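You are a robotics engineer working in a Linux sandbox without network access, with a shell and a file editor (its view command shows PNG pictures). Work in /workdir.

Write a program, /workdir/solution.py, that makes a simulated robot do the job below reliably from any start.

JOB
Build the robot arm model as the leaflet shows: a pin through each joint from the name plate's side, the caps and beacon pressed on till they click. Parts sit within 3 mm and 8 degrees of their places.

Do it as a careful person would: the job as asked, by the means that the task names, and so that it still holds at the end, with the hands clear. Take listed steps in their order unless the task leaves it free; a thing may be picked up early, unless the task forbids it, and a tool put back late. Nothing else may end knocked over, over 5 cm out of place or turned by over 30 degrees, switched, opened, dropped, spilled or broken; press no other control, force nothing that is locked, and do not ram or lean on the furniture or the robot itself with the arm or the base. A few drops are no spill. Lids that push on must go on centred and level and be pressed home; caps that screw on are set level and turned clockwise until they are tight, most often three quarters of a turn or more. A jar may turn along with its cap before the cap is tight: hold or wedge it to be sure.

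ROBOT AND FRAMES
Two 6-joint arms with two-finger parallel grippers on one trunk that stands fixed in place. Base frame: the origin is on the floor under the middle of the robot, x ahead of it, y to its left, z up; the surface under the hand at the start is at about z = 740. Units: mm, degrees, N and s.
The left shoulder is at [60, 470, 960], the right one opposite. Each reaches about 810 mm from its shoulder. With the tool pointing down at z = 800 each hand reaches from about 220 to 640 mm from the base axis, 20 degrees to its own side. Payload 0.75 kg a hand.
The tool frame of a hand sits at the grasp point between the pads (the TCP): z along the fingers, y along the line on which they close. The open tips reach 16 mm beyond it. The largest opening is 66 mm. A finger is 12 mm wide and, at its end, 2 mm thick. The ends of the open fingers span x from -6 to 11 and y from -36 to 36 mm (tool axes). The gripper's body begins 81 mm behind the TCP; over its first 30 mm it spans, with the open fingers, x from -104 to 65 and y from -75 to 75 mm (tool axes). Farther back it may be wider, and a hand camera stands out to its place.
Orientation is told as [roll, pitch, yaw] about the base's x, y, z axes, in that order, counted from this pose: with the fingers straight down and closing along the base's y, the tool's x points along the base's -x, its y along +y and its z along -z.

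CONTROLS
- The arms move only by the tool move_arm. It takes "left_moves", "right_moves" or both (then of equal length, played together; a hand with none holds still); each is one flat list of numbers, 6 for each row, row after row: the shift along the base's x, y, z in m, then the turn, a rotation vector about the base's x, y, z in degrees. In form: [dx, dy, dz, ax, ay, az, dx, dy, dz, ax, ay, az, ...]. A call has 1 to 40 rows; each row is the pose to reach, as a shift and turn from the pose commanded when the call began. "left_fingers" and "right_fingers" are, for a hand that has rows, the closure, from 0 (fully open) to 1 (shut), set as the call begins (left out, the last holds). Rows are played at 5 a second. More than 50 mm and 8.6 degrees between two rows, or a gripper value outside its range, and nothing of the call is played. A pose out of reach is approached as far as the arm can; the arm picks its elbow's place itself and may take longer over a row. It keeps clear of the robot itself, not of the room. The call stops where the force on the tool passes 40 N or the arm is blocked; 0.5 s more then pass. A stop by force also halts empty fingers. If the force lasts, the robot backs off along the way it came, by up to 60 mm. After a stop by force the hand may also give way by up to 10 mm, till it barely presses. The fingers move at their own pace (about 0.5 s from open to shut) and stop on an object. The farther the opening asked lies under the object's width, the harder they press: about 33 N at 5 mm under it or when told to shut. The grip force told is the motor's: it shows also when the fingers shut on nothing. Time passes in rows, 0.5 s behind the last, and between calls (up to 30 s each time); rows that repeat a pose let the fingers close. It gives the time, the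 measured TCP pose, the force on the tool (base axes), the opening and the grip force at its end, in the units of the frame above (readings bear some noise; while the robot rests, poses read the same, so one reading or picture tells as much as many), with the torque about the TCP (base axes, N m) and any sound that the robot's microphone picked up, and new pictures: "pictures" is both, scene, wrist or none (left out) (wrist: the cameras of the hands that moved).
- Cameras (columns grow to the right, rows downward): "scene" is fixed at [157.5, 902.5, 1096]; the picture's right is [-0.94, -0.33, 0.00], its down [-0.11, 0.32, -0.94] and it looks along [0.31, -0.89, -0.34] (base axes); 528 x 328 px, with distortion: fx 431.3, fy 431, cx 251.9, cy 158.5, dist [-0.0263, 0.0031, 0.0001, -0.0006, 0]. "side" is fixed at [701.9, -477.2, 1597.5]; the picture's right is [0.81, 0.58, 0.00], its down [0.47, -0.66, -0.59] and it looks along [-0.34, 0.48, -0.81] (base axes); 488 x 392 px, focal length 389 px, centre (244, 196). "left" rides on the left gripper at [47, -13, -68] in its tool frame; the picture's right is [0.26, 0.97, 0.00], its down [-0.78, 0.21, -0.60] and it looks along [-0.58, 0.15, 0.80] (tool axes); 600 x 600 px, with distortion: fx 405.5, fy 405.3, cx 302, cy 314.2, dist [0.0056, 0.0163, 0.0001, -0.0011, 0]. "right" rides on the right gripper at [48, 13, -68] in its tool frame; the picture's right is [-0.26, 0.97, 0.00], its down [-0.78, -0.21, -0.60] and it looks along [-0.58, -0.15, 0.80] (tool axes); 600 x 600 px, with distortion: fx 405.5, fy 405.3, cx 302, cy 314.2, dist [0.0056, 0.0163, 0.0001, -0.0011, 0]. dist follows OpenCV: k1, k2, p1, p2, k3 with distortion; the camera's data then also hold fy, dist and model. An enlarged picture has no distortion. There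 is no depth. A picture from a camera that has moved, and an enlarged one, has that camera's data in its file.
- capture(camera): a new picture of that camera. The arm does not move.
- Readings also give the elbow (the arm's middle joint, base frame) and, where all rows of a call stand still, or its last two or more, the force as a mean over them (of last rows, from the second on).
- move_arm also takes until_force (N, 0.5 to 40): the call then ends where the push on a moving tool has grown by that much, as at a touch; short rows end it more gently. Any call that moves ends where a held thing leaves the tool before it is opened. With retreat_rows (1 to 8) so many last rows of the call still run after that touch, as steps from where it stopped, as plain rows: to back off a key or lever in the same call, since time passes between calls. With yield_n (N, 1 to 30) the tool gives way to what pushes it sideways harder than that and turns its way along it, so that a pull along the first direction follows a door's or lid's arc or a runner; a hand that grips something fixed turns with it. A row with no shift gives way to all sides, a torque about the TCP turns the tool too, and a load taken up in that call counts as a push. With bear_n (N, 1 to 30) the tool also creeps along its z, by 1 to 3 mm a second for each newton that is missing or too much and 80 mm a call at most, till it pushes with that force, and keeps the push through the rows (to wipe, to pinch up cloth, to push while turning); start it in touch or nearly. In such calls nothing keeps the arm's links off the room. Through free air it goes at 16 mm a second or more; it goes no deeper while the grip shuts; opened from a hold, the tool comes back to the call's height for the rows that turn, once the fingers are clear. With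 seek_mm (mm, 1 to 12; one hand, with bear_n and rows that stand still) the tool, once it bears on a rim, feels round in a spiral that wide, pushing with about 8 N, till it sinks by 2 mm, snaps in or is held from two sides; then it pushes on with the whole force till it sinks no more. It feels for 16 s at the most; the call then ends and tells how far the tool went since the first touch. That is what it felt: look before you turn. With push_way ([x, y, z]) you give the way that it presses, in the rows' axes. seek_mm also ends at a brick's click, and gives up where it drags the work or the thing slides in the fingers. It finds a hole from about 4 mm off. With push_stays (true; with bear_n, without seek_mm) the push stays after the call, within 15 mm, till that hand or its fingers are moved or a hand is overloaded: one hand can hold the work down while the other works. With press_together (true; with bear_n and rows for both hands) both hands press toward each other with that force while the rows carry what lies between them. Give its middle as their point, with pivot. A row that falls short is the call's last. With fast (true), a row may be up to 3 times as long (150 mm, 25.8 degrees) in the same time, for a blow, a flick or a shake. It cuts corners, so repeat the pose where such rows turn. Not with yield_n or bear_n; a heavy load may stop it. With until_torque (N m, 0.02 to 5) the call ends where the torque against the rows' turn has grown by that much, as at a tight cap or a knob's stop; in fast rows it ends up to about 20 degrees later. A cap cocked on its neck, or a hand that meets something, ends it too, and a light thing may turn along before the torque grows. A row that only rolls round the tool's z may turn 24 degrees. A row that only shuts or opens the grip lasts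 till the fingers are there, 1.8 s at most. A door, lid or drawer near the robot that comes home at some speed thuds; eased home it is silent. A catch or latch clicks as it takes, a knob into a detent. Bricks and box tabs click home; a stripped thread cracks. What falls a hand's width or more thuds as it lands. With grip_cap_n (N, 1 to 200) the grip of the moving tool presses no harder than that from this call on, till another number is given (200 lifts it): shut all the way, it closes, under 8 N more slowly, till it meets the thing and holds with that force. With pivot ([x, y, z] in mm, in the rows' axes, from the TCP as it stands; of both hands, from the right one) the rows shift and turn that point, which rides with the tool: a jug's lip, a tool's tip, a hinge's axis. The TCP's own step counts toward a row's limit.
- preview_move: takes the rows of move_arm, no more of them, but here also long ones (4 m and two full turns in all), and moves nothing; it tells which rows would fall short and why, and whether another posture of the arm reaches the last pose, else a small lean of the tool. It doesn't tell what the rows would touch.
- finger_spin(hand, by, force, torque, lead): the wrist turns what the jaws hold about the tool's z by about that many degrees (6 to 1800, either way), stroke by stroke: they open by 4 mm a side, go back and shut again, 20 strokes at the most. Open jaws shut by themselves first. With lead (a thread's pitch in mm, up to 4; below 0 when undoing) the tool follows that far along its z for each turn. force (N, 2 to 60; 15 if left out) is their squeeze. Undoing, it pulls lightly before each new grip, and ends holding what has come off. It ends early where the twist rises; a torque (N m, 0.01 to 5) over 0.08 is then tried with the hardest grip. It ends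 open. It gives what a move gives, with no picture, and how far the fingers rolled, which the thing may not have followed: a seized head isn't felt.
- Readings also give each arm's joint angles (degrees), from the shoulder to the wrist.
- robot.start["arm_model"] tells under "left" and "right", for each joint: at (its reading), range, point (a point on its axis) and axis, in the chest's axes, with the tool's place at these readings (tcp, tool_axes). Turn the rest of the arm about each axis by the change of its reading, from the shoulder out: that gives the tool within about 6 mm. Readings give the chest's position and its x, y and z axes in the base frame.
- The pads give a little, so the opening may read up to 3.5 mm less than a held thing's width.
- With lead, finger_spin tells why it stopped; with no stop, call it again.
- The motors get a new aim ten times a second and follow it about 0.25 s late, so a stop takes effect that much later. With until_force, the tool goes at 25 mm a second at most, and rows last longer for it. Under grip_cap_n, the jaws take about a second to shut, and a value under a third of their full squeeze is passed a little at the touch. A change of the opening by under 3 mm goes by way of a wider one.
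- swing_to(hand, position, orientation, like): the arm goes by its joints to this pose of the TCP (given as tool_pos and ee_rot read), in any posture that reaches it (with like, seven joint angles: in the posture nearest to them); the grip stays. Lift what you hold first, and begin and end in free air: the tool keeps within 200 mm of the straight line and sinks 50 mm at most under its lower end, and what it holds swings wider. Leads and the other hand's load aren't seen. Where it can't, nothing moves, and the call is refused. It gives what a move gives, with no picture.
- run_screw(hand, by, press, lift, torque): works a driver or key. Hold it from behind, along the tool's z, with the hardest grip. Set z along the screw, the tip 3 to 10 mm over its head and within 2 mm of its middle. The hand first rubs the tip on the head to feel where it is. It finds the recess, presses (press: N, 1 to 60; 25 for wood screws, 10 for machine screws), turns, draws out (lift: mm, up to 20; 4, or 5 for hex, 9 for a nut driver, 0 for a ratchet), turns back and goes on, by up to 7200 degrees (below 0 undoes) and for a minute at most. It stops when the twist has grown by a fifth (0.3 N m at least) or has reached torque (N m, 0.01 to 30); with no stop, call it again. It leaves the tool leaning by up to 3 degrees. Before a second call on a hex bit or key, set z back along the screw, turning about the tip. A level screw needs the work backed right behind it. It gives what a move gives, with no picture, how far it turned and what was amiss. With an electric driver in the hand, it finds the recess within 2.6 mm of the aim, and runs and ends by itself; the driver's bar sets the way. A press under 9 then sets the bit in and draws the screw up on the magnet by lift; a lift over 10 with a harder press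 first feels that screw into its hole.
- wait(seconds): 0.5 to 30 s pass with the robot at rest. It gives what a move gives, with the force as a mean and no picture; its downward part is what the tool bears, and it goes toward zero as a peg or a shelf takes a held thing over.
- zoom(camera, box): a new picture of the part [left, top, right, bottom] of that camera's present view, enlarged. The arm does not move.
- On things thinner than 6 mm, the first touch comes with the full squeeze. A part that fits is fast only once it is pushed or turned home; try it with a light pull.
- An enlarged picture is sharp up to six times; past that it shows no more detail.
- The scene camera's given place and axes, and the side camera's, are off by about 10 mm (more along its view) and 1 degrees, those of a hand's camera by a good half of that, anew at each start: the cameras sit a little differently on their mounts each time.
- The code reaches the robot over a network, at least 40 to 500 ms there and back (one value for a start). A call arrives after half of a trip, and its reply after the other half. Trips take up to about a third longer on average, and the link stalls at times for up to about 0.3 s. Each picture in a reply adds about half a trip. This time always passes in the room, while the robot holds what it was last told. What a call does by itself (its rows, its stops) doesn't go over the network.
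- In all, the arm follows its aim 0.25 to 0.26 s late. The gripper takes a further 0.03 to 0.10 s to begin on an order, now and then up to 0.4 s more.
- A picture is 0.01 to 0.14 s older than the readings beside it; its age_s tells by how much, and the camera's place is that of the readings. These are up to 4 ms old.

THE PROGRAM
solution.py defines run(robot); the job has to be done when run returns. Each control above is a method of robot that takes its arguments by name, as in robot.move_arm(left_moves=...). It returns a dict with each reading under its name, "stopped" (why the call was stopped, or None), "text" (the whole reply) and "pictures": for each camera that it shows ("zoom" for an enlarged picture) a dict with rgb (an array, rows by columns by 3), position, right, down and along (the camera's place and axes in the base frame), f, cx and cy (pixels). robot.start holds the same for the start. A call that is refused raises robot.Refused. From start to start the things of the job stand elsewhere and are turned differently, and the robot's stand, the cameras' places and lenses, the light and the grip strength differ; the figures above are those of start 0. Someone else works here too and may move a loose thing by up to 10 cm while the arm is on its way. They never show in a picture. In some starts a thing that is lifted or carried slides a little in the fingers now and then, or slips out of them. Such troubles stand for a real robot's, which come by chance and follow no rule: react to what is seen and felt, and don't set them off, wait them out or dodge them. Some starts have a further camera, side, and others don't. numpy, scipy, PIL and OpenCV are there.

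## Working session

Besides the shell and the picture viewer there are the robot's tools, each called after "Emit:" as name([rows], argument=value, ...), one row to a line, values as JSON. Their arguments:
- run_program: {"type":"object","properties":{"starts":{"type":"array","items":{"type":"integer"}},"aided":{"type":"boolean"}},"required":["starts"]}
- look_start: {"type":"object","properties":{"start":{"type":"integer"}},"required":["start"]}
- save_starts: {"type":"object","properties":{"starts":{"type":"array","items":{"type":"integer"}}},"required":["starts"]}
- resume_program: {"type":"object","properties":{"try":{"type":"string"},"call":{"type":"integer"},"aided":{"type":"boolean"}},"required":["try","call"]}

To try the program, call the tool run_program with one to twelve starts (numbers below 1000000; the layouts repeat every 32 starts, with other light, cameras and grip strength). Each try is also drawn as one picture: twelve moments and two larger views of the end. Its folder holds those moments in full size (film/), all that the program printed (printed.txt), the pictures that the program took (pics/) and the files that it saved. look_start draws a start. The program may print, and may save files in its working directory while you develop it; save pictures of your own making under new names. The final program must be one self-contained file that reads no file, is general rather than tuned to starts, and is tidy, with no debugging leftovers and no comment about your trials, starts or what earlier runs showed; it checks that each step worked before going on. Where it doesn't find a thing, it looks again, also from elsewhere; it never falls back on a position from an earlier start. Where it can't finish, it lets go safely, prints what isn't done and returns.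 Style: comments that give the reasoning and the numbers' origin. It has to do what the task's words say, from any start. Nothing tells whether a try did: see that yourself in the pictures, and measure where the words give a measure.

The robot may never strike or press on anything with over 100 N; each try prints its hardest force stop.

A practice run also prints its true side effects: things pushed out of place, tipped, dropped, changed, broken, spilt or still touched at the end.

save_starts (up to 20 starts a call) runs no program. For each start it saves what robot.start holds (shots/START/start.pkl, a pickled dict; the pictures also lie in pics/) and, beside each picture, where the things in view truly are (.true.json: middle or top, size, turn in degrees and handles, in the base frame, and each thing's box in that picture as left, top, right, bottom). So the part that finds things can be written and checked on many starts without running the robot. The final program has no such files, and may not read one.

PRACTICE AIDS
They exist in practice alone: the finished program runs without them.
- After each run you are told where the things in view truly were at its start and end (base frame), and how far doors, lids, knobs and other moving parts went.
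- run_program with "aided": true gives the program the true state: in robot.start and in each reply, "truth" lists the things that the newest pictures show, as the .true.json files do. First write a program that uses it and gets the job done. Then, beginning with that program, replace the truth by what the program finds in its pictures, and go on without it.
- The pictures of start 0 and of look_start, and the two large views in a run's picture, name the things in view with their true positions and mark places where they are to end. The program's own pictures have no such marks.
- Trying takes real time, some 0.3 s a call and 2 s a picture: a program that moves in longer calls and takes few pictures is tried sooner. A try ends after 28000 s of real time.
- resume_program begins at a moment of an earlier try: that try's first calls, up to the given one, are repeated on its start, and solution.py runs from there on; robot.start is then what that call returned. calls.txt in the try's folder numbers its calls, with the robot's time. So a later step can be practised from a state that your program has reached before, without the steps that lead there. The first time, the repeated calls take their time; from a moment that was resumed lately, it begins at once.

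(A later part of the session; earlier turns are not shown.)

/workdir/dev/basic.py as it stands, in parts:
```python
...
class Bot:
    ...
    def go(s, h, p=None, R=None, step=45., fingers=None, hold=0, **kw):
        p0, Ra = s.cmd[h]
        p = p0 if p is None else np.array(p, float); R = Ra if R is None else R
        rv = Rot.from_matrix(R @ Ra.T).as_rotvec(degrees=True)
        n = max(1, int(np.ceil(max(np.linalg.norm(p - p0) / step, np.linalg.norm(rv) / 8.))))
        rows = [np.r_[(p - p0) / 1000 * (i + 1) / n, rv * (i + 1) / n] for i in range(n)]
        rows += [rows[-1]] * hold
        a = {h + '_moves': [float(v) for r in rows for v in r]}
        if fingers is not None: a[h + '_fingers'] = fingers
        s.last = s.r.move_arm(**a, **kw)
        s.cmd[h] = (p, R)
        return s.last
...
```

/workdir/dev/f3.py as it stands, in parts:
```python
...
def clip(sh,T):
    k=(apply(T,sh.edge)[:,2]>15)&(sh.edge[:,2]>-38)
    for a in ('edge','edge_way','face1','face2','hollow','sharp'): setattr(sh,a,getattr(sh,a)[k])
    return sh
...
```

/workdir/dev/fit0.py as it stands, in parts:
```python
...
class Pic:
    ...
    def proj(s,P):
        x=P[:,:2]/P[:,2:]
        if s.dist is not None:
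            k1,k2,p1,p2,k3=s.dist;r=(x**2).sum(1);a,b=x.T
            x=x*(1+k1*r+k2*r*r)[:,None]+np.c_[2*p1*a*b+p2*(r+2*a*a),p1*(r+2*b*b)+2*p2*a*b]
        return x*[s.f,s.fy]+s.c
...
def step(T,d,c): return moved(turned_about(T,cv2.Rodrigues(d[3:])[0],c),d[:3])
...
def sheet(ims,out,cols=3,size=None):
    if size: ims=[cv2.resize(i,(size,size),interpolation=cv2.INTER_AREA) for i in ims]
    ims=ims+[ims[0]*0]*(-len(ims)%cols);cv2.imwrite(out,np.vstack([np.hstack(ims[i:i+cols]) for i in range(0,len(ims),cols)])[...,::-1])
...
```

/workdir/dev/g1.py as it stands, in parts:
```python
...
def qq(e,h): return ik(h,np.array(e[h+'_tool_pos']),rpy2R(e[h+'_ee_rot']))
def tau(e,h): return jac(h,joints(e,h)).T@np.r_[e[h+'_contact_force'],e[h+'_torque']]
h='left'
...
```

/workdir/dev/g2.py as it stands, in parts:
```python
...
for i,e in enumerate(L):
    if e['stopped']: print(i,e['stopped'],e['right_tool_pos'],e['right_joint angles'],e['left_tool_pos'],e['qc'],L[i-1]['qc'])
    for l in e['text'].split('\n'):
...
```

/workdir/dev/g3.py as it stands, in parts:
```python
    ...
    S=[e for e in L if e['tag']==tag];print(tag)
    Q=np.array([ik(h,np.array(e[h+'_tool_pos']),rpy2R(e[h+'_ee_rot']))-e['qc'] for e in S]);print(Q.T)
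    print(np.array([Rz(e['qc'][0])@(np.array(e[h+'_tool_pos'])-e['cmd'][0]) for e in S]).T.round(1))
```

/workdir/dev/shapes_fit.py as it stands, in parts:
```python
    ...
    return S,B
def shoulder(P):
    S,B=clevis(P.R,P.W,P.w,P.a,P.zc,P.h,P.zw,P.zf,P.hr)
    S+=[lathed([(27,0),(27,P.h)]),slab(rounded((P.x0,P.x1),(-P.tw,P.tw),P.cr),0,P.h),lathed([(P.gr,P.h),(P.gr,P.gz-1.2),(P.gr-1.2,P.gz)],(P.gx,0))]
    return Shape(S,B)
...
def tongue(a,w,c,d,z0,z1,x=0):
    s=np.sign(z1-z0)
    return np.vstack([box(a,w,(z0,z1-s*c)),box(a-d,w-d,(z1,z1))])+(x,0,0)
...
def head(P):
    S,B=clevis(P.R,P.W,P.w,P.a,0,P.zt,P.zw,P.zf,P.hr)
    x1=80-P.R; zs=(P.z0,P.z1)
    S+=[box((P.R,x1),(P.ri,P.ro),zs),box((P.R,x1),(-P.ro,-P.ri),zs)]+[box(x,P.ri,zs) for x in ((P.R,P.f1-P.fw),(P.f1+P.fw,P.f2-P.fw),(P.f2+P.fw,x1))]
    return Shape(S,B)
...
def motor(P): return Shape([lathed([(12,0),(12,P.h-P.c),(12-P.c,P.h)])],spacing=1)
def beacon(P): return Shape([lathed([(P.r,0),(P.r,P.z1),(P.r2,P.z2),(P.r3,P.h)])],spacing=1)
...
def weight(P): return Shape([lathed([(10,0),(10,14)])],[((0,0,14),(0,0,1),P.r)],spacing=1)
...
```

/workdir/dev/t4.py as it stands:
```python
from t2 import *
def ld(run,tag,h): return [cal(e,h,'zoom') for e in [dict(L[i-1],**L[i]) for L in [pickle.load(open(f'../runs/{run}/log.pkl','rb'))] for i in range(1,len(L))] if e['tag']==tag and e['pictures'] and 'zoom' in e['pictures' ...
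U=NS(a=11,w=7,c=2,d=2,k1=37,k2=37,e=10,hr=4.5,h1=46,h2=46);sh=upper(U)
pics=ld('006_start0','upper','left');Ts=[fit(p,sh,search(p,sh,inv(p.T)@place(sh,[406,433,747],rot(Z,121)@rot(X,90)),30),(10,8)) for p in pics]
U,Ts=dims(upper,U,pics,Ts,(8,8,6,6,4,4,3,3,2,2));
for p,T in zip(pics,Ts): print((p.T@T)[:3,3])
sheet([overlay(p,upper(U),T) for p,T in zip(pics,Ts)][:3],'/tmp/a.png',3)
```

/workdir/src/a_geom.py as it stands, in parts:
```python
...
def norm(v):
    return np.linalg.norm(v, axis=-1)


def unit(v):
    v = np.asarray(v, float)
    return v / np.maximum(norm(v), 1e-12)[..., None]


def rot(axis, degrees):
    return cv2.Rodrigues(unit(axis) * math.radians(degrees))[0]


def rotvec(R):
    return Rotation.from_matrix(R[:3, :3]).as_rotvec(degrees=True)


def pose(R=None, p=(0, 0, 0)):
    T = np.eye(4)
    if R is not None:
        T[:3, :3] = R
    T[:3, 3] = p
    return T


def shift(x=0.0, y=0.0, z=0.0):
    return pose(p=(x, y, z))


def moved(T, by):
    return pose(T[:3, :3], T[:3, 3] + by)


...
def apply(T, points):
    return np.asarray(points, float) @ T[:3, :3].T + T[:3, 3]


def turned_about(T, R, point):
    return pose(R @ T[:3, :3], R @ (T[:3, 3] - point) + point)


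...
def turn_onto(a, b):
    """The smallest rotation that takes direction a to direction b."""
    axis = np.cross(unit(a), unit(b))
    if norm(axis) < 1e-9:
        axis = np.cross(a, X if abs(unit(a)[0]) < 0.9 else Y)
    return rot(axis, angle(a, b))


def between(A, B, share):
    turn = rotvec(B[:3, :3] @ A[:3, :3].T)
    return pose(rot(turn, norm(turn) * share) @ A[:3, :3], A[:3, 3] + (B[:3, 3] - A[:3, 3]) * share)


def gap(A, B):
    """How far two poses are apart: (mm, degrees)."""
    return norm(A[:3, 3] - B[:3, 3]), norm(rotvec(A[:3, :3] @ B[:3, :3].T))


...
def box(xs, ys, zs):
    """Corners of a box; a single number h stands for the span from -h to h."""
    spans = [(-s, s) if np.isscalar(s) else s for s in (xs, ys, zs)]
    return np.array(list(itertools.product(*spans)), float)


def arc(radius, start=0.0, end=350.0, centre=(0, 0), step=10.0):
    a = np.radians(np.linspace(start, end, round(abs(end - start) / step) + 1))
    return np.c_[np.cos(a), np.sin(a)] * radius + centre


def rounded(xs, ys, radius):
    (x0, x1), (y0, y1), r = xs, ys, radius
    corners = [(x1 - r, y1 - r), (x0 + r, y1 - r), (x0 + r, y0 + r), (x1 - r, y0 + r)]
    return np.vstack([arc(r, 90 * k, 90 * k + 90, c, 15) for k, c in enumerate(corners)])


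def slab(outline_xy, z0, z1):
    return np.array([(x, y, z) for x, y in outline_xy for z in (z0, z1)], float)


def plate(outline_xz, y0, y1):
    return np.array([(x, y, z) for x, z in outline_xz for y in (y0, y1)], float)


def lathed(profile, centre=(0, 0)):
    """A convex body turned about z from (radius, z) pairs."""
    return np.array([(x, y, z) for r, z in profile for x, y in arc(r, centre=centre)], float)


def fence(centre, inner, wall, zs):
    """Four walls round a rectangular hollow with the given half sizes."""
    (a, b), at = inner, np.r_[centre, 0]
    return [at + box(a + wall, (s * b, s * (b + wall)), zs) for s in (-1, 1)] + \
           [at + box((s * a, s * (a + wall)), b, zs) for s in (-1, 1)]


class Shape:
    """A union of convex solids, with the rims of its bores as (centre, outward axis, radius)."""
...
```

View /tmp/a.png

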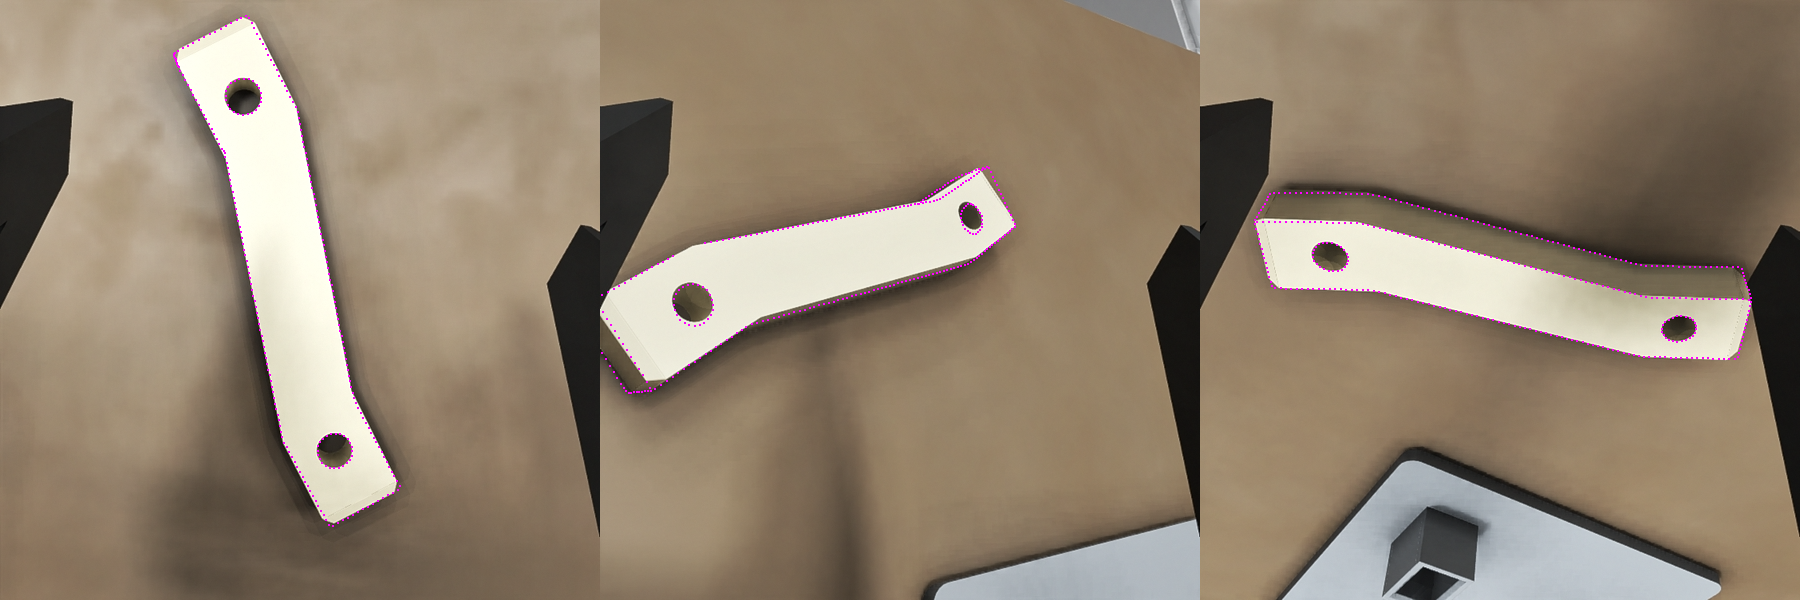

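```bash
cd /workdir/dev && cat >> shapes_fit.py <<'E'
def upper(P):
    S=[tongue(P.a,P.w,P.c,P.d,-P.k1,-64,P.e),tongue(P.a,P.w,P.c,P.d,P.k1,64,-P.e)]
    o=np.array([(P.e+P.a,-P.k1),(P.e-P.a,-P.k1),(P.e+P.a,-P.k2)])
    S+=[plate(np.vstack([o,-o]),-P.w,P.w)]
    B=[((x,s*P.w,z),(0,s,0),P.hr) for s in (-1,1) for x,z in ((P.e,-P.h1),(-P.e,P.h1))]
    return Shape(S,B)
def upperB(P):
    S=[tongue(P.a,P.w,P.c,P.d,-P.k1,-64,P.e),tongue(P.a,P.w,P.c,P.d,P.k1,64,-P.e)]
    o=np.array([(P.e+P.a,-P.k1),(P.e-P.a,-P.k1),(P.xa,-P.k2),(P.xb,-P.k3)])
    S+=[plate(o,-P.w,P.w),plate(-o,-P.w,P.w),plate(np.vstack([o[2:],-o[2:]]),-P.w,P.w)]
    B=[((x,s*P.w,z),(0,s,0),P.hr) for s in (-1,1) for x,z in ((P.e,-P.h1),(-P.e,P.h1))]
    return Shape(S,B)
E
cat >> t4.py <<'E'
ims=[]
for p,T in zip(pics,Ts):
    x,z=np.meshgrid(np.arange(25,-25,-.1),np.arange(-70,70,.1),indexing='ij');uv=p.proj(apply(T,np.c_[x.ravel(),np.full(x.size,7),z.ravel()])).reshape(*x.shape,2).astype(np.float32);im=cv2.remap(p.rgb,uv[...,0],uv[...,1],cv2.INTER_CUBIC);im[50::100]=(255,0,0);im[:,::100]=(255,0,0);ims.append(im)
sheet([ims[0],ims[2]],'/tmp/a.png',1)
E
sed -i 's/c=2,d=2,k1=37,k2=37/c=3,d=2,k1=38,k2=35/; s/,h2=46//; s/3,3,2,2));/3,3,2,2),fixed=("c",));/' t4.py; python t4.py
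```

```text
med|r| 0.64 a=10.59, w=7.01, d=1.71, k1=36.56, k2=37.52, e=11.17, hr=4.56, h1=45.88
[405.38 434.91 744.99]
[406.71 433.74 743.72]
[405.35 434.8  744.72]
[406.72 434.87 745.54]
```

View /tmp/a.png

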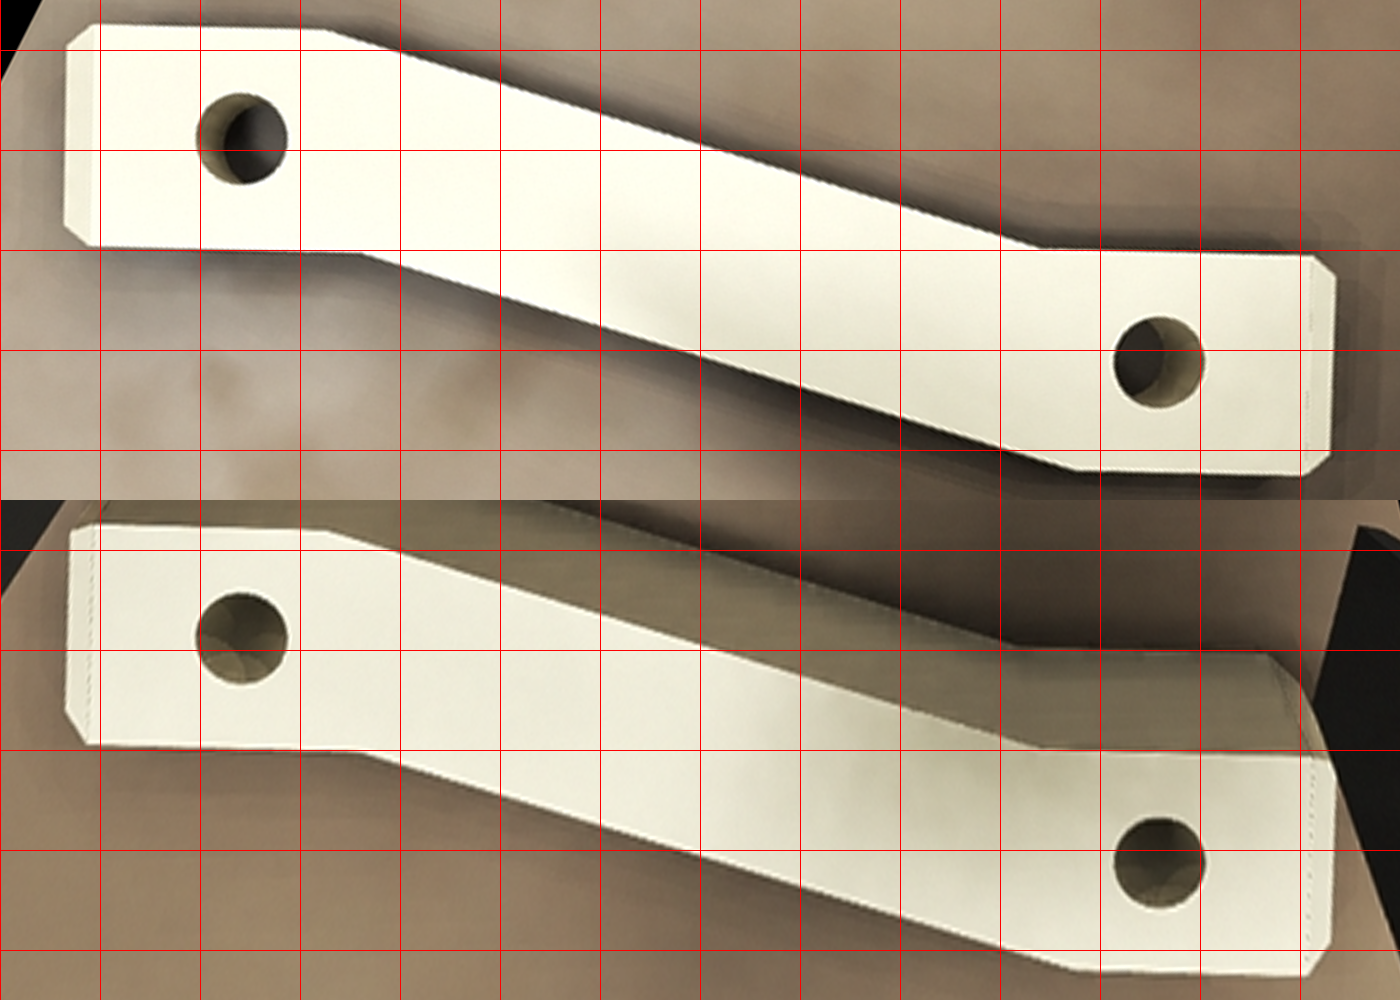

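```bash
cd /workdir && cat > src/b_parts.py <<'E'
from a_geom import *


# ----------------------------------------------------------------------------
# The kit.  All sizes are measured by fitting these shapes to enlarged pictures.
# Every part goes to its seat along its own -z.  In the base's frame x runs from
# the post to the cube's pocket, and the name plate's side is -y.
# ----------------------------------------------------------------------------

CHEEK = 13.4   # half the width of a fork, outside
HOLE = 4.5     # radius of the pin holes


def peg(x, y, z0, z1):
    return lathed([(4, z0), (4, z1 - 1.2), (2.8, z1)], (x, y))


def tongue(x, z0, z1):
    """The 22 x 14 mm end that goes into a fork, chamfered at z1."""
    return np.vstack([box(11, 7, (z0, z1 - math.copysign(2.5, z1 - z0))), box(9, 5, (z1, z1))]) + (x, 0, 0)


def through(x, z, half):
    return [((x, s * half, z), (0, s, 0), HOLE) for s in (-1, 1)]


def fork(z, way):
    """Solids and bores of a fork with its hole at height z, open upward (way 1) or downward (-1)."""
    back = z - 23 * way
    cheek = np.vstack([arc(17, 0, 180 * way, (0, z)), [(-17, back), (17, back)]])
    solids = [plate(cheek, 7.4 * s, CHEEK * s) for s in (-1, 1)] + [box(11.4, 7.4, (back, z - 18 * way))]
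    solids += [box((11.4 * s, 17 * s), 7.4, (back, z + 2 * way)) for s in (-1, 1)]
    return solids, through(0, z, CHEEK)


def pocket(centre, inner, zs, lead, wall=2.9):
    """Like a fence, with a lead-in at the top."""
    (a, b), at, (z0, z1) = inner, np.r_[centre, 0], zs
    cut = ((0, z0), (0, z1 - lead), (lead, z1), (wall, z1), (wall, z0))
    return [at + [(x, s * (b + u), z) for x in (-a - wall, a + wall) for u, z in cut] for s in (-1, 1)] + \
           [at + [(s * (a + u), y, z) for y in (-b - lead, b + lead) for u, z in cut] for s in (-1, 1)]


def base_shape():
    return Shape([slab(rounded((-61.8, 132.2), (-58, 42), 14), 0, 14), lathed([(24, 14), (24, 22.5), (22.5, 24)]),
                  np.vstack([box(10, 10, (24, 38)), box(8, 8, (40, 40))]), peg(-42, -40, 14, 23)]
                 + pocket((109.4, 0), (11.5, 11.5), (14, 20), 1.5) + pocket((62.2, -46.1), (30.6, 3), (14, 22), 1.2), spacing=2.5)


def ring_shape():
    inner, outer = arc(24.6, 0, 360), arc(29, 0, 360)
    return Shape([slab(np.vstack([inner[i:i + 2], outer[i:i + 2]]), 0, 10) for i in range(36)], spacing=2.5)


def shoulder_shape():
    solids, bores = fork(40, 1)
    return Shape(solids + [lathed([(27, 0), (27, 17)]), slab(rounded((-55, -15), (-13, 13), 4), 0, 17), peg(-41, 0, 17, 29)], bores)


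def upper_arm_shape():
    end = np.vstack([tongue(10, -37.6, -64), plate([(-1, -34)], -7, 7)])
    beam = plate([(21, -37.6), (-1, -34), (-21, 37.6), (1, 34)], -7, 7)
    return Shape([end, end * (-1, 1, -1), beam], through(10, -46, 7) + through(-10, 46, 7))


def forearm_shape():
    solids, bores = fork(0, -1)
    solids += [box((-50, -17), 10, (6.2, 15)), peg(-37.1, 0, 15, 27), tongue(88.1, -8, 14),
               plate([(17, 0), (17, 22), (68.2, -8), (64, -28)], -7, 7),
               plate([(68.2, -8), (64, -28), (93.1, -28), (99.1, -22), (99.1, -8)], -7, 7)]
    return Shape(solids, bores + through(88.1, -4, 7))


def head_shape():
    solids, bores = fork(0, -1)
    solids += [box((17, 63), (7.4 * s, CHEEK * s), (3.2, 13.9)) for s in (-1, 1)]
    solids += [box(xs, 7.4, (3.2, 13.9)) for xs in ((17, 25.5), (34.5, 47.5), (56.5, 63))]
    return Shape(solids, bores)


def finger_tray_shape():
    across = pose(rot(Z, 90))
    solids = [slab(rounded((-93.7, 50.5), (-26, 211), 6), 0, 6)] + fence((-63.7, 175), (7.4, 11.4), 3.3, (6, 27))
    solids += [apply(across, tongue(0, 6, top)) + (x, y, 0) for x, y, top in ((-63.7, 72.6, 48), (21, 145, 60))]
    return Shape(solids + fence((-26.5, 0), (8.6, 5.7), 1.8, (6, 28)) + fence((26.5, 0), (8.6, 5.7), 1.8, (6, 28)), spacing=4)


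def pin_tray_shape():
    return Shape([slab(rounded((-35.5, 84.5), (-132, 84), 6), 0, 6)] + fence((24.5, -102), (30.6, 3), 3, (6, 14)), spacing=4)


def leaflet_shape():
    """An A3 sheet leaning back by 30 degrees, with its stand behind it."""
    return Shape([plate([(0, 0), (148, 257), (175, 0)], -210, 210)], spacing=10)


class Thing:
    """A thing on the table, and what is known of where it is."""

    def __init__(self, name, shape, colours, rests=(np.eye(3),), twins=(Z, 1), holds=(), com=None):
        self.name, self.shape, self.colours = name, shape, colours
        self.rests = rests   # how it can lie on the table, but for its heading
        axis, count = twins
        self.twins = np.array([pose(rot(axis, 360 * k / count)) for k in range(count)])   # turns that leave it the same
        self.round = count > 4
        self.holds = holds   # (point between the pads, line on which they close, width there)
        self.pose, self.doubt = None, None   # doubt: covariance of its middle's shift and of its turn
        self.holder, self.in_hand = None, None
        self.mate, self.seat, self.depth, self.fitted = None, None, 0.0, False

    def goes_on(self, mate, seat, depth):
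        """Its seat in the mate's frame, and how far short of the seat the two can first touch."""
        self.mate, self.seat, self.depth = mate, seat, depth
        return self

    @property
    def middle(self):
        return apply(self.pose, self.shape.middle)

    @property
    def goal(self):
        return self.mate.pose @ self.seat

    def put(self, where, mm, degrees):
        self.pose, self.doubt = where, doubt(mm, degrees)

    def twin_near(self, where, like):
        """Of the poses that are the same as `where` for this thing, the one turned most like `like`."""
        if self.round:
            return pose(turn_onto(like[:3, 2], where[:3, 2]) @ like[:3, :3], where[:3, 3])
        return min(where @ self.twins, key=lambda T: gap(T, like)[1])


def doubt(mm, degrees):
    return np.diag(np.r_[np.broadcast_to(mm, 3), np.broadcast_to(degrees, 3)].astype(float) ** 2)


class Kit:
    """All things of the job, and the seats that the leaflet gives them."""

    def __init__(self):
        def drum(name, shape, colours, height, width, rests=(np.eye(3),)):
            return Thing(name, shape, colours, rests, (Z, 24), [((0, 0, height), Y, width)])

        flat, flipped, sides = np.eye(3), rot(X, 180), (rot(X, 90), rot(X, -90))
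        self.base = Thing("base", base_shape(), ("slate",), holds=[((0, 0, 32), X, 20), ((0, 0, 32), Y, 20)])
        self.finger_tray = Thing("finger tray", finger_tray_shape(), ("grey",))
        self.pin_tray = Thing("pin tray", pin_tray_shape(), ("grey",))
        self.leaflet = Thing("leaflet", leaflet_shape(), ("paper",))

        self.ring = drum("ring", ring_shape(), ("mint",), 6.5, 58).goes_on(self.base, shift(z=14), 10)
        self.cube = Thing("cube", Shape([box(10.9, 10.9, (0.1, 21.9))], spacing=1), ("yellow",), twins=(Z, 4),
                          holds=[((0, 0, 14), Y, 22)]).goes_on(self.base, shift(109.4, 0, 14), 6)
        self.shoulder = Thing("shoulder", shoulder_shape(), ("green",),
                              holds=[((0, 0, 31), Y, 2 * CHEEK), ((0, 0, 33), X, 34)]
                              + [((0, 0, 10), rot(Z, a) @ Y, 54) for a in (-40, -20, 20, 40)]).goes_on(self.base, shift(z=24), 16)
        self.motor = drum("motor", Shape([lathed([(12, 0), (12, 27.5), (10.5, 29)])], spacing=1), ("black", "steel"), 16, 24)
        self.motor.goes_on(self.shoulder, shift(-41, 0, 17), 12)
        beam = rot(Y, -15.6)
        self.upper_arm = Thing("upper arm", upper_arm_shape(), ("cream",), sides, (Y, 2),
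                               [((-10, 0, 49), X, 22), ((-10, 0, 55), Y, 14), ((-8.5, 0, 31), Y, 14), ((0, 0, 0), Y, 14)]
                               + [(beam @ (0, 0, z), beam @ X, 20.2) for z in (0, 22)])
        self.upper_arm.goes_on(self.shoulder, shift(-10, 0, 86), 35)
        self.forearm = Thing("forearm", forearm_shape(), ("green",), (rot(Y, -10),) + sides,
                             holds=[((0, 0, 11), Y, 2 * CHEEK), ((32, 0, 2), Y, 14), ((38, 0, -1.4), rot(Y, 30.6) @ Z, 19),
                                    ((-26, 0, 10.6), Z, 8.8), ((88.1, 0, 3), X, 22)])
        self.forearm.goes_on(self.upper_arm, shift(-10, 0, 46), 35)
        bore = [((0, 0, 14), Z, 4.6), ((0, 0, 0), -Z, 4.6)]
        self.weight = drum("counterweight", Shape([lathed([(10, 0), (10, 14)])], bore, 1), ("steel",), 8.5, 20)
        self.weight.goes_on(self.forearm, shift(-37.1, 0, 15), 12)
        self.head = Thing("gripper head", head_shape(), ("cream",), (rot(Y, 18), flipped) + sides,
                          holds=[((0, 0, 11), Y, 2 * CHEEK), ((41, 0, 8.5), Y, 2 * CHEEK), ((41, 0, 8.5), Z, 10.7)])
        self.head.goes_on(self.forearm, shift(88.1, 0, -4), 35)
        finger = Shape([box(5.9, 11.9, (0, 9.9)), np.vstack([box(4, 7, (0, -39)), box(2, 4, (-47, -47))])], spacing=1)
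        self.fingers = [Thing(name, finger, ("orange",), (rot(Y, 87),), (Z, 2), [((0, 0, 5), Y, 24), ((0, 0, 5), X, 12)])
                        .goes_on(self.head, shift(x, 0, 13.9), 47) for name, x in (("inner finger", 30), ("outer finger", 52))]
        self.beacon = drum("beacon", Shape([lathed([(10, 0), (10, 20), (8.5, 24.1), (4.9, 27)])], spacing=1), ("red", "black"), 13, 20)
        self.beacon.goes_on(self.base, shift(-42, -40, 14), 9)
        self.name_plate = Thing("name plate", Shape([box(30, 2.5, (0, 30))]), ("green",), sides[:1], (Z, 2),
                                [((0, 0, 22), Y, 5)]).goes_on(self.base, shift(62.2, -46.1, 14), 8)

        pin = Shape([lathed([(10.4, 8), (11, 7.4), (11, 0.6), (10.4, 0)]), lathed([(4, 0), (4, -27), (3, -28)]),
                     lathed([(3, -28), (3, -33.5), (2, -35)])], spacing=1)
        cap = Shape([lathed([(11, 0), (11, 10), (10, 11)])], [((0, 0, 0), -Z, 3.6)], 1)
        self.pins, self.caps = [], []
        for joint, outer, z in (("shoulder", self.shoulder, 40), ("elbow", self.forearm, 0), ("wrist", self.head, 0)):
            self.pins.append(drum(joint + " pin", pin, ("black",), 4, 22, (rot(X, 77),)))
            self.pins[-1].goes_on(outer, pose(rot(X, 90), (0, -CHEEK, z)), 35)
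            self.caps.append(drum(joint + " cap", cap, ("blue",), 6, 22, (flat, flipped, sides[0])))
            self.caps[-1].goes_on(self.pins[-1], pose(flipped, (0, 0, -28)), 7)

        self.things = [self.base, self.finger_tray, self.pin_tray, self.leaflet, self.ring, self.cube, self.shoulder, self.motor,
                       self.upper_arm, self.forearm, self.weight, self.head, self.beacon, self.name_plate,
                       *self.fingers, *self.pins, *self.caps]
        # Where the trays keep their parts.
        self.cradles = {self.name_plate: (self.pin_tray, shift(24.5, -102, 6))}
        for k in range(3):
            self.cradles[self.pins[k]] = (self.pin_tray, pose(rot(Y, -90), (-13.5, 48 - 48 * k, 17)))
            self.cradles[self.caps[k]] = (self.pin_tray, pose(rot(Y, 90), (51.3, 48 - 48 * k, 17)))
        for k in range(2):
            self.cradles[self.fingers[k]] = (self.finger_tray, pose(rot(Z, 90), (53 * k - 26.5, 0, 53)))
E
cat > dev/build.py <<'E'
"""usage: build.py [extra.py ...]  -> concatenates src/*.py (+ extras) into solution.py"""
import glob,re,sys,os
os.chdir('/workdir')
out=''
for f in sorted(glob.glob('src/*.py'))+sys.argv[1:]:
    s=open(f).read();s=re.sub(r'^from [a-z]_\w+ import \*\n','',s,flags=re.M);out+=('\n\n' if out else '')+s.strip('\n')+'\n'
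open('solution.py','w').write(out);compile(out,'solution.py','exec');print(len(out.split('\n')),'lines')
E
cd src && time python -c "
from b_parts import *
k=Kit();print([(t.name,len(t.shape.edge),len(t.shape.solids)) for t in k.things])"
```

```text
[('base', 1848, 12), ('finger tray', 1032, 15), ('pin tray', 584, 5), ('leaflet', 274, 1), ('ring', 288, 36), ('cube', 264, 1), ('shoulder', 1843, 8), ('motor', 1296, 1), ('upper arm', 628, 3), ('forearm', 1735, 10), ('counterweight', 696, 1), ('gripper head', 1032, 10), ('beacon', 1260, 1), ('name plate', 252, 1), ('inner finger', 488, 2), ('outer finger', 488, 2), ('shoulder pin', 2124, 3), ('elbow pin', 2124, 3), ('wrist pin', 2124, 3), ('shoulder cap', 636, 1), ('elbow cap', 636, 1), ('wrist cap', 636, 1)]
real	0m0.528s
user	0m0.808s
sys	0m0.052s
```

```bash
cd /workdir && cat > src/c_arm.py <<'E'
from b_parts import *


# ----------------------------------------------------------------------------
# The arms.  Link lengths and ranges are those of robot.start["arm_model"].
# ----------------------------------------------------------------------------

UPPER_LINK, FORE_LINK, HAND_LINK = np.array([59.5, 0, 300]), 300.0, 199.7
OPEN = 66.0
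# Ranges in use: inside the joints' own, and clear of the stretched elbow (11.2) and the straight wrist (0).
LOWEST, HIGHEST = np.array([-100, -60, 21, -168, 9, -169]), np.array([100, 68.5, 160, 168, 120, 169])
# A finger in tool axes, y counted from its pad outward; fitted to the hand cameras' pictures of it.
FINGER = np.array([(8.81, -0.12, 17.67), (8.81, 1.55, 17.67), (-1.12, -0.12, 16.74), (-1.12, 1.55, 16.74),
                   (20.3, 6.41, -42.52), (20.3, 29.48, -42.52), (-24.24, 6.41, -46.7), (-24.24, 29.48, -46.7)])
FINGER_SHAPES = [Shape([FINGER * (1, s, 1)], spacing=1) for s in (1, -1)]


class Trouble(Exception):
    """A step did not go as meant."""


def spins(axis, degrees):
    """Rotation matrices about y (axis 1) or z (axis 2) for an array of angles."""
    a = np.radians(degrees)
    i, j = (2, 0) if axis == 1 else (0, 1)
    R = np.zeros(np.shape(a) + (3, 3))
    R[..., axis, axis], R[..., i, i], R[..., j, j], R[..., j, i], R[..., i, j] = 1, np.cos(a), np.cos(a), np.sin(a), -np.sin(a)
    return R


def nudged(T, step, about):
    """T turned about a point by step[3:] (degrees) and shifted by step[:3]."""
    return moved(turned_about(T, rot(step[3:], norm(step[3:])), about), step[:3])


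def step_between(A, B, point):
    """The step for `nudged` that takes pose A to pose B, about a point given in their own frame."""
    return np.r_[apply(B, point) - apply(A, point), rotvec(B[:3, :3] @ A[:3, :3].T)]


def squared_up(R):
    U, _, V = np.linalg.svd(R)
    return U @ V


class Arm:
    """One arm: its geometry, where it truly is, and what its friction is doing."""

    def __init__(self, name):
        self.name = name
        self.side = s = 1 if name == "left" else -1
        self.signs = np.array([-s, 1, 1, -s, 1, -s])
        self.shoulder = np.array([60, 470 * s, 960])
        # The camera's place on the hand by design; each start's own is found from the fingers in its picture.
        self.design_mount = pose(squared_up(np.c_[[.256 * s, .967, 0], [-.776, .205 * s, -.597], [-.577, .152 * s, .802]]),
                                 (47.3, -12.5 * s, -68))
        self.mount = self.design_mount
        self.offsets = np.zeros(6)   # true joint angles less their readings
        self.white = None            # the table's colour in this hand's camera
        self.reading, self.width, self.force = None, OPEN, np.zeros(3)
        self.aim = None              # the joint angles commanded, None when unknown
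        self.way = np.zeros(6)       # per joint, -1 to 1: on which side of its friction the command stands
        self.trim = np.zeros((2, 6))
        self.held = None

    def frames(self, q):
        """Elbow, wrist and tool pose for (arrays of) joint angles."""
        q = np.asarray(q, float)
        upper = spins(2, q[..., 0]) @ spins(1, q[..., 1])
        fore = upper @ spins(1, q[..., 2])
        elbow = self.shoulder + upper @ UPPER_LINK
        wrist = elbow + fore[..., 2] * FORE_LINK
        T = np.zeros(q.shape[:-1] + (4, 4))
        T[..., :3, :3] = fore @ spins(2, q[..., 3]) @ spins(1, q[..., 4]) @ spins(2, q[..., 5])
        T[..., :3, 3], T[..., 3, 3] = wrist + T[..., :3, 2] * HAND_LINK, 1
        return elbow, wrist, T

    def tool_at(self, q):
        return self.frames(q)[2]

    def joints_for(self, T):
        """True joint angles for (arrays of) tool poses, and how awkward each is (inf: out of reach)."""
        w = T[..., :3, 3] - T[..., :3, 2] * HAND_LINK - self.shoulder
        link, crank = norm(UPPER_LINK), math.atan2(UPPER_LINK[0], UPPER_LINK[2])
        cos = np.clip((norm(w) ** 2 - link ** 2 - FORE_LINK ** 2) / (2 * link * FORE_LINK), -1, 1)
        bend = np.arccos(cos)
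        lean = np.arctan2(norm(w[..., :2]), w[..., 2]) - np.arctan2(FORE_LINK * np.sin(bend), link + FORE_LINK * cos)
        waist = np.arctan2(w[..., 1], w[..., 0])
        M = np.swapaxes(spins(2, np.degrees(waist)) @ spins(1, np.degrees(lean + bend)), -1, -2) @ T[..., :3, :3]
        q = np.degrees(np.stack([waist, lean - crank, bend + crank, np.arctan2(M[..., 1, 2], M[..., 0, 2]),
                                 np.arccos(np.clip(M[..., 2, 2], -1, 1)), np.arctan2(M[..., 2, 1], -M[..., 2, 0])], -1))
        room = np.minimum(q - self.offsets - LOWEST, HIGHEST - q + self.offsets)
        awkward = (np.clip(1 - room / (10, 8, 25, 60, 22, 15), 0, 1) ** 2).sum(-1) * 4
        return q, np.where(room.min(-1) > 0, awkward, np.inf)

    def jacobian(self, point):
        """Steps (mm, degrees) of the tool about one of its points, for a degree of each joint."""
        return np.array([step_between(self.tool, T, point) for T in self.tool_at(self.q + 0.01 * np.eye(6))]).T / 0.01

    @property
    def q(self):
        return self.reading + self.offsets

    @property
    def tool(self):
        return self.tool_at(self.q)

    def read(self, reply):
        self.width, self.force = reply[self.name + "_width"], np.array(reply[self.name + "_contact_force"])
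        self.reading = np.delete(reply[self.name + "_joint angles"], 2) * self.signs
        # The angles are told to 0.1 degree, up to 1 mm at the tool: the pose reading gives the finer digits.
        R = Rotation.from_euler("xyz", reply[self.name + "_ee_rot"], degrees=True).as_matrix() * (-1, 1, -1)
        miss = step_between(self.tool_at(self.reading), pose(R, reply[self.name + "_tool_pos"]), np.zeros(3))
        J = self.jacobian(np.zeros(3))
        self.reading = self.reading + np.linalg.solve(J.T @ J + np.eye(6), J.T @ miss)
        if self.held:
            self.held.pose = self.tool @ self.held.in_hand

    def lead(self, q, way):
        """By how much the command has to stand ahead of the joints to move them in the given ways.

        Friction is a dead band in each joint.  The shoulder's grows with the wrist's reach and is by far the
        widest: some 20 mm at the tool.  The figures are means from free moves; `trim` follows this robot's own.
        """
        reach = norm((self.frames(q)[1] - self.shoulder)[:2])
        forward = (0.09, -0.001 * reach, 0.15, 0.05, 0.12, 0.15) + self.trim[0]
        backward = (-0.09, -0.0053 * reach, -0.7, -0.12, -0.12, -0.15) + self.trim[1]
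        return (forward * (1 + way) + backward * (1 - way)) / 2

    def learn_friction(self):
        miss = np.clip(self.aim - self.reading - self.lead(self.q, self.way), -0.6, 0.6)
        self.trim = np.clip(self.trim + 0.7 * miss * [self.way == 1, self.way == -1], -1.2, 1.2)

    def commands(self, path):
        """Commands that make the joints follow a path.  A joint turns back only where that is worth it."""
        rows, turned_at = [], self.q
        for q in path:
            travel = q - turned_at
            going = (travel * self.way > 0) | (np.abs(travel) > (0.05, 0.15, 0.2, 0.1, 0.1, 0.1))
            self.way, turned_at = np.where(going, np.sign(travel), self.way), np.where(going, q, turned_at)
            rows.append(turned_at - self.offsets + self.lead(q, self.way))
        return rows

    def fine_commands(self, goal, point, along, slack, lean):
        """Commands for a step of a few mm that brings a point of the tool exactly onto the goal's line.

        Turning a big joint back across its dead band costs more accuracy than it gains, so such a joint is
        left standing where the wrist can make up for it within `slack` mm along the line and `lean` degrees.
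        """
        weights = np.diag(np.r_[np.full(3, 1 / 0.12), np.full(3, 1 / lean)])
        weights[:3, :3] += np.outer(along, along) * (1 / slack - 1 / 0.12)
        A, b = weights @ self.jacobian(point), weights @ step_between(self.tool, goal, point)
        choices = []
        for free in itertools.product((0, 1), repeat=3):
            used = A * (free + (1, 1, 1))
            change = np.linalg.solve(used.T @ used + 0.05 * np.eye(6), used.T @ b)
            choices.append((norm(A @ change - b) ** 2 + (change * self.way < 0) @ (0.6, 5, 1.5, 0, 0, 0), change))
        change = min(choices, key=lambda c: c[0])[1]
        # A joint left standing has its command drawn into the dead band, which also ends its creeping.
        self.way = np.where(np.abs(change) > 0.02, np.sign(change), np.sign(self.way) * (0.5, 0.7, 0.5, 1, 1, 1))
        last = self.reading + change + self.lead(self.q + change, self.way)
        # The robot ignores a new aim within 1 mm of the old.  A detour inside the shoulder's dead band gets round that.
        count = int(np.ceil(gap(self.tool, goal)[0] / 3)) + 1
        rows = [last - change * (1 - k / count) for k in range(1, count + 1)]
        rows[-2] = rows[-2] - (0, 0.3 * np.sign(self.way[1]), 0, 0, 0, 0)
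        return rows + [last]


class Rig:
    """The link to the robot."""

    def __init__(self, robot):
        self.robot = robot
        self.left, self.right = self.arms = Arm("left"), Arm("right")
        self.clicks = 0
        self.note(robot.start)

    def other(self, arm):
        return self.right if arm is self.left else self.left

    def note(self, reply):
        for arm in self.arms:
            arm.read(reply)
        self.clicks += reply["text"].lower().count("click")
        return reply

    def regain_aim(self, arm):
        """Rows count from the commanded pose, which is unknown at the start and after a stop; a swing sets it."""
        arm.way = np.zeros(6)
        aim = arm.reading + arm.lead(arm.q, arm.way)
        T = arm.tool_at(aim)
        angles = Rotation.from_matrix(T[:3, :3] * (-1, 1, -1)).as_euler("xyz", degrees=True)
        try:
            self.note(self.robot.swing_to(hand=arm.name, position=T[:3, 3].tolist(), orientation=angles.tolist(),
                                          like=np.insert(aim * arm.signs, 2, 0).tolist()))
        except self.robot.Refused:
            pass   # the aim is near enough for `trim` to take up the rest
        arm.aim = aim

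    def send(self, arm, commands, width=None, free=True):
        """Play joint commands; `width` is the opening to take as they begin, `free` that nothing is touched."""
        aims = [arm.aim]
        for command in commands:
            mm, degrees = gap(arm.tool_at(aims[-1]), arm.tool_at(command))
            aims += list(np.linspace(aims[-1], command, int(max(mm / 48, degrees / 8.3)) + 2)[1:])
        for first in range(1, len(aims), 40):
            start = arm.tool_at(arm.aim)
            rows = [step_between(start, T, np.zeros(3)) / (1000, 1000, 1000, 1, 1, 1) for T in arm.tool_at(aims[first:first + 40])]
            order = {arm.name + "_moves": np.ravel(rows).tolist()}
            if width is not None:
                order[arm.name + "_fingers"] = float(np.clip(1 - width / OPEN, 0, 1))
            reply = self.note(self.robot.move_arm(**order))
            arm.aim = aims[first:first + 40][-1]
            if reply["stopped"] or "commanded pose is now" in reply["text"]:
                self.regain_aim(arm)
                raise Trouble(f"the {arm.name} arm was stopped: {reply['stopped'] or 'out of reach'}")
        if free:
            arm.learn_friction()

    def follow(self, arm, path, width=None, free=True):
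        commands = arm.commands(path)
        self.send(arm, commands + commands[-1:], width, free)

    def line(self, arm, goal, pace=8.0, width=None, free=True):
        """Straight to a pose at about `pace` mm a row, easing off at the end."""
        start = arm.tool
        mm, degrees = gap(start, goal)
        shares = np.sin(np.linspace(0, math.pi / 2, int(max(mm / pace, degrees / 4) * 1.3) + 3)[1:])
        path, _ = arm.joints_for(np.array([between(start, goal, s) for s in shares]))
        reading = path - arm.offsets
        if np.abs(np.diff([arm.q, *path], axis=0)).max() > 25 or np.any((reading < LOWEST - 5) | (reading > HIGHEST + (5, 1.4, 5, 5, 5, 5))):
            raise Trouble(f"the {arm.name} arm cannot go straight there")
        self.follow(arm, path, width, free)

    def settle(self, arm, goal, point, along, within=0.45, slack=1.0, lean=0.5, tries=5):
        """Fine steps, until a point of the tool lies on the goal's line; returns how far off it still is."""
        for attempt in range(tries + 1):
            miss = step_between(arm.tool, goal, point)
            aside = norm(np.cross(miss[:3], along))
            if attempt == tries or (aside < within + 0.06 * attempt and abs(miss[:3] @ along) < 1.5 * slack
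                                    and norm(miss[3:]) < 2.5 * lean):
                return aside
            self.send(arm, arm.fine_commands(goal, point, along, slack, lean))

    def grip(self, arm, width):
        """Open or shut the fingers with the arm standing still."""
        arm.way = arm.way * np.where(np.abs(arm.way) == 1, (1, 0.7, 0.7, 1, 1, 1), 1)
        self.send(arm, [arm.reading + arm.lead(arm.q, arm.way)] * 4, width, free=False)
E
cat > dev/x1.py <<'E'
def run(robot):
    np.set_printoptions(precision=2,suppress=True,linewidth=200)
    rig=Rig(robot);rng=np.random.default_rng(0);P=np.array([3.,0,35])
    for a in rig.arms: rig.regain_aim(a)
    D=np.diag([-1.,1,-1]);out=open('out.txt','w')
    for a in rig.arms: rig.line(a,pose(D,(330,330*a.side,1020)),30)
    for a in rig.arms:
        n=0
        while n<9:
            T=pose(rot(Z,rng.uniform(-70,10)*a.side)@rot(Y,rng.uniform(-30,0))@D,(rng.uniform(380,560),rng.uniform(0,200)*a.side,860))
            if a.joints_for(T)[1]>1: continue
            n+=1;d=-Z if n<5 else unit(np.r_[rng.normal(size=2),0]);o=''
            def show(G):
                m=step_between(G,a.tool,P);return f' [{norm(np.cross(m[:3],d)):.1f} z{m[2]:.1f} {norm(m[3:]):.1f}d]'
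            rig.line(a,moved(T,[0,0,40]-d*20),25);rig.line(a,moved(T,-d*20));o+=show(moved(T,-d*20));rig.line(a,T);o+=show(T)+' |'
            for k in range(4): rig.send(a,a.fine_commands(T,P,d,1,.5));o+=show(T)
            o+=' |'
            for k in range(1,4): G=moved(T,d*5*k);rig.send(a,a.fine_commands(G,P,d,1,.5));o+=show(G)
            print(a.name[0],(rot(Z,-a.q[0])@d).round(1),o,file=out)
        print(a.trim,file=out);rig.line(a,pose(D,(330,330*a.side,1020)),30)
    out.close()
E
python dev/build.py dev/x1.py
```

```text
677 lines
```

Emit:
run_program(starts=[1,2], aided=true)

```text
start 1: the program crashed; ended at 266 s after 125 calls; force stops 0; side effects: none; picture: runs/013_start1/film.png
truly, at the start (base frame, mm): model base middle [331.0, -27.0, 760.0], turned 57.0 degrees; pale green base ring middle [267.0, 161.0, 745.0], turned 71.0 degrees; green shoulder middle [493.0, -9.0, 769.0], turned 179.0 degrees; model motor middle [539.0, -343.0, 754.0], turned 82.0 degrees; cream upper arm middle [421.0, 286.0, 753.0], turned -109.0 degrees; green forearm middle [614.0, 206.0, 761.0], turned -86.0 degrees; steel counterweight middle [621.0, 57.0, 747.0], turned 124.0 degrees; cream gripper head middle [426.0, 438.0, 753.0], turned 127.0 degrees; orange finger middle [465.0, 144.0, 774.0], turned -91.0 degrees; orange finger middle [518.0, 143.0, 774.0], turned -91.0 degrees; black joint pin middle [384.0, -211.0, 757.0], turned -88.0 degrees; black joint pin middle [386.0, -259.0, 757.0], turned -88.0 degrees; black joint pin middle [388.0, -307.0, 757.0], turned -88.0 degrees; yellow cube middle [544.0, -118.0, 751.0], turned 131.0 degrees; green name plate middle [415.0, -360.0, 761.0], turned 2.0 degrees; blue pin cap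 middle [441.0, -208.0, 757.0], turned -88.0 degrees
truly, at the end (base frame, mm): model base middle [331.0, -27.0, 760.0], turned 57.0 degrees; pale green base ring middle [267.0, 161.0, 745.0], turned 71.0 degrees; green shoulder middle [493.0, -9.0, 769.0], turned 179.0 degrees; model motor middle [539.0, -343.0, 754.0], turned 82.0 degrees; cream upper arm middle [421.0, 286.0, 753.0], turned -109.0 degrees; green forearm middle [614.0, 206.0, 761.0], turned -86.0 degrees; steel counterweight middle [621.0, 57.0, 747.0], turned 124.0 degrees; cream gripper head middle [426.0, 438.0, 753.0], turned 127.0 degrees; orange finger middle [465.0, 144.0, 774.0], turned -91.0 degrees; orange finger middle [518.0, 143.0, 774.0], turned -91.0 degrees; black joint pin middle [384.0, -211.0, 757.0], turned -88.0 degrees; black joint pin middle [386.0, -259.0, 757.0], turned -88.0 degrees; black joint pin middle [388.0, -307.0, 757.0], turned -88.0 degrees; yellow cube middle [544.0, -118.0, 751.0], turned 131.0 degrees; green name plate middle [415.0, -360.0, 761.0], turned 2.0 degrees; blue pin cap middle [441.0, -208.0, 757.0], turned -88.0 degrees
Traceback (most recent call last):
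  File "solution.py", line 670, in run
    rig.line(a,moved(T,[0,0,40]-d*20),25);rig.line(a,moved(T,-d*20));o+=show(moved(T,-d*20));rig.line(a,T);o+=show(T)+' |'
    ~~~~~~~~^^^^^^^^^^^^^^^^^^^^^^^^^^^^^
  File "solution.py", line 637, in line
    raise Trouble(f"the {arm.name} arm cannot go straight there")
<run_path>.Trouble: the right arm cannot go straight there

start 2: the program crashed; ended at 253 s after 125 calls; force stops 0; side effects: none; picture: runs/013_start2/film.png
truly, at the start (base frame, mm): model base middle [408.0, -3.0, 760.0], turned -5.0 degrees; pale green base ring middle [724.0, 297.0, 745.0], turned -91.0 degrees; green shoulder middle [635.0, 218.0, 769.0], turned -60.0 degrees; model motor middle [540.0, 107.0, 754.0], turned 116.0 degrees; cream upper arm middle [603.0, 26.0, 747.0], turned -145.0 degrees; green forearm middle [436.0, 274.0, 767.0], turned 167.0 degrees; steel counterweight middle [555.0, -82.0, 747.0], turned 132.0 degrees; cream gripper head middle [374.0, 218.0, 755.0], turned 22.0 degrees; orange finger middle [473.0, 189.0, 774.0], turned -72.0 degrees; orange finger middle [523.0, 206.0, 774.0], turned -72.0 degrees; black joint pin middle [547.0, -241.0, 757.0], turned -124.0 degrees; black joint pin middle [519.0, -281.0, 757.0], turned -124.0 degrees; black joint pin middle [492.0, -321.0, 757.0], turned -124.0 degrees; yellow cube middle [330.0, -306.0, 751.0], turned 51.0 degrees; green name plate middle [482.0, -379.0, 761.0], turned -34.0 degrees; blue pin cap middle [593.0, -273.0, 757.0], turned -124.0 degrees
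truly, at the end (base frame, mm): model base middle [408.0, -3.0, 760.0], turned -5.0 degrees; pale green base ring middle [724.0, 297.0, 745.0], turned -91.0 degrees; green shoulder middle [635.0, 218.0, 769.0], turned -60.0 degrees; model motor middle [540.0, 107.0, 754.0], turned 116.0 degrees; cream upper arm middle [603.0, 26.0, 747.0], turned -145.0 degrees; green forearm middle [436.0, 274.0, 767.0], turned 167.0 degrees; steel counterweight middle [555.0, -82.0, 747.0], turned 132.0 degrees; cream gripper head middle [374.0, 218.0, 755.0], turned 22.0 degrees; orange finger middle [473.0, 189.0, 774.0], turned -72.0 degrees; orange finger middle [523.0, 206.0, 774.0], turned -72.0 degrees; black joint pin middle [547.0, -241.0, 757.0], turned -124.0 degrees; black joint pin middle [519.0, -281.0, 757.0], turned -124.0 degrees; black joint pin middle [492.0, -321.0, 757.0], turned -124.0 degrees; yellow cube middle [330.0, -306.0, 751.0], turned 51.0 degrees; green name plate middle [482.0, -379.0, 761.0], turned -34.0 degrees; blue pin cap middle [593.0, -273.0, 757.0], turned -124.0 degrees
Traceback (most recent call last):
  File "solution.py", line 670, in run
    rig.line(a,moved(T,[0,0,40]-d*20),25);rig.line(a,moved(T,-d*20));o+=show(moved(T,-d*20));rig.line(a,T);o+=show(T)+' |'
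    ~~~~~~~~^^^^^^^^^^^^^^^^^^^^^^^^^^^^^
  File "solution.py", line 637, in line
    raise Trouble(f"the {arm.name} arm cannot go straight there")
<run_path>.Trouble: the right arm cannot go straight there
```

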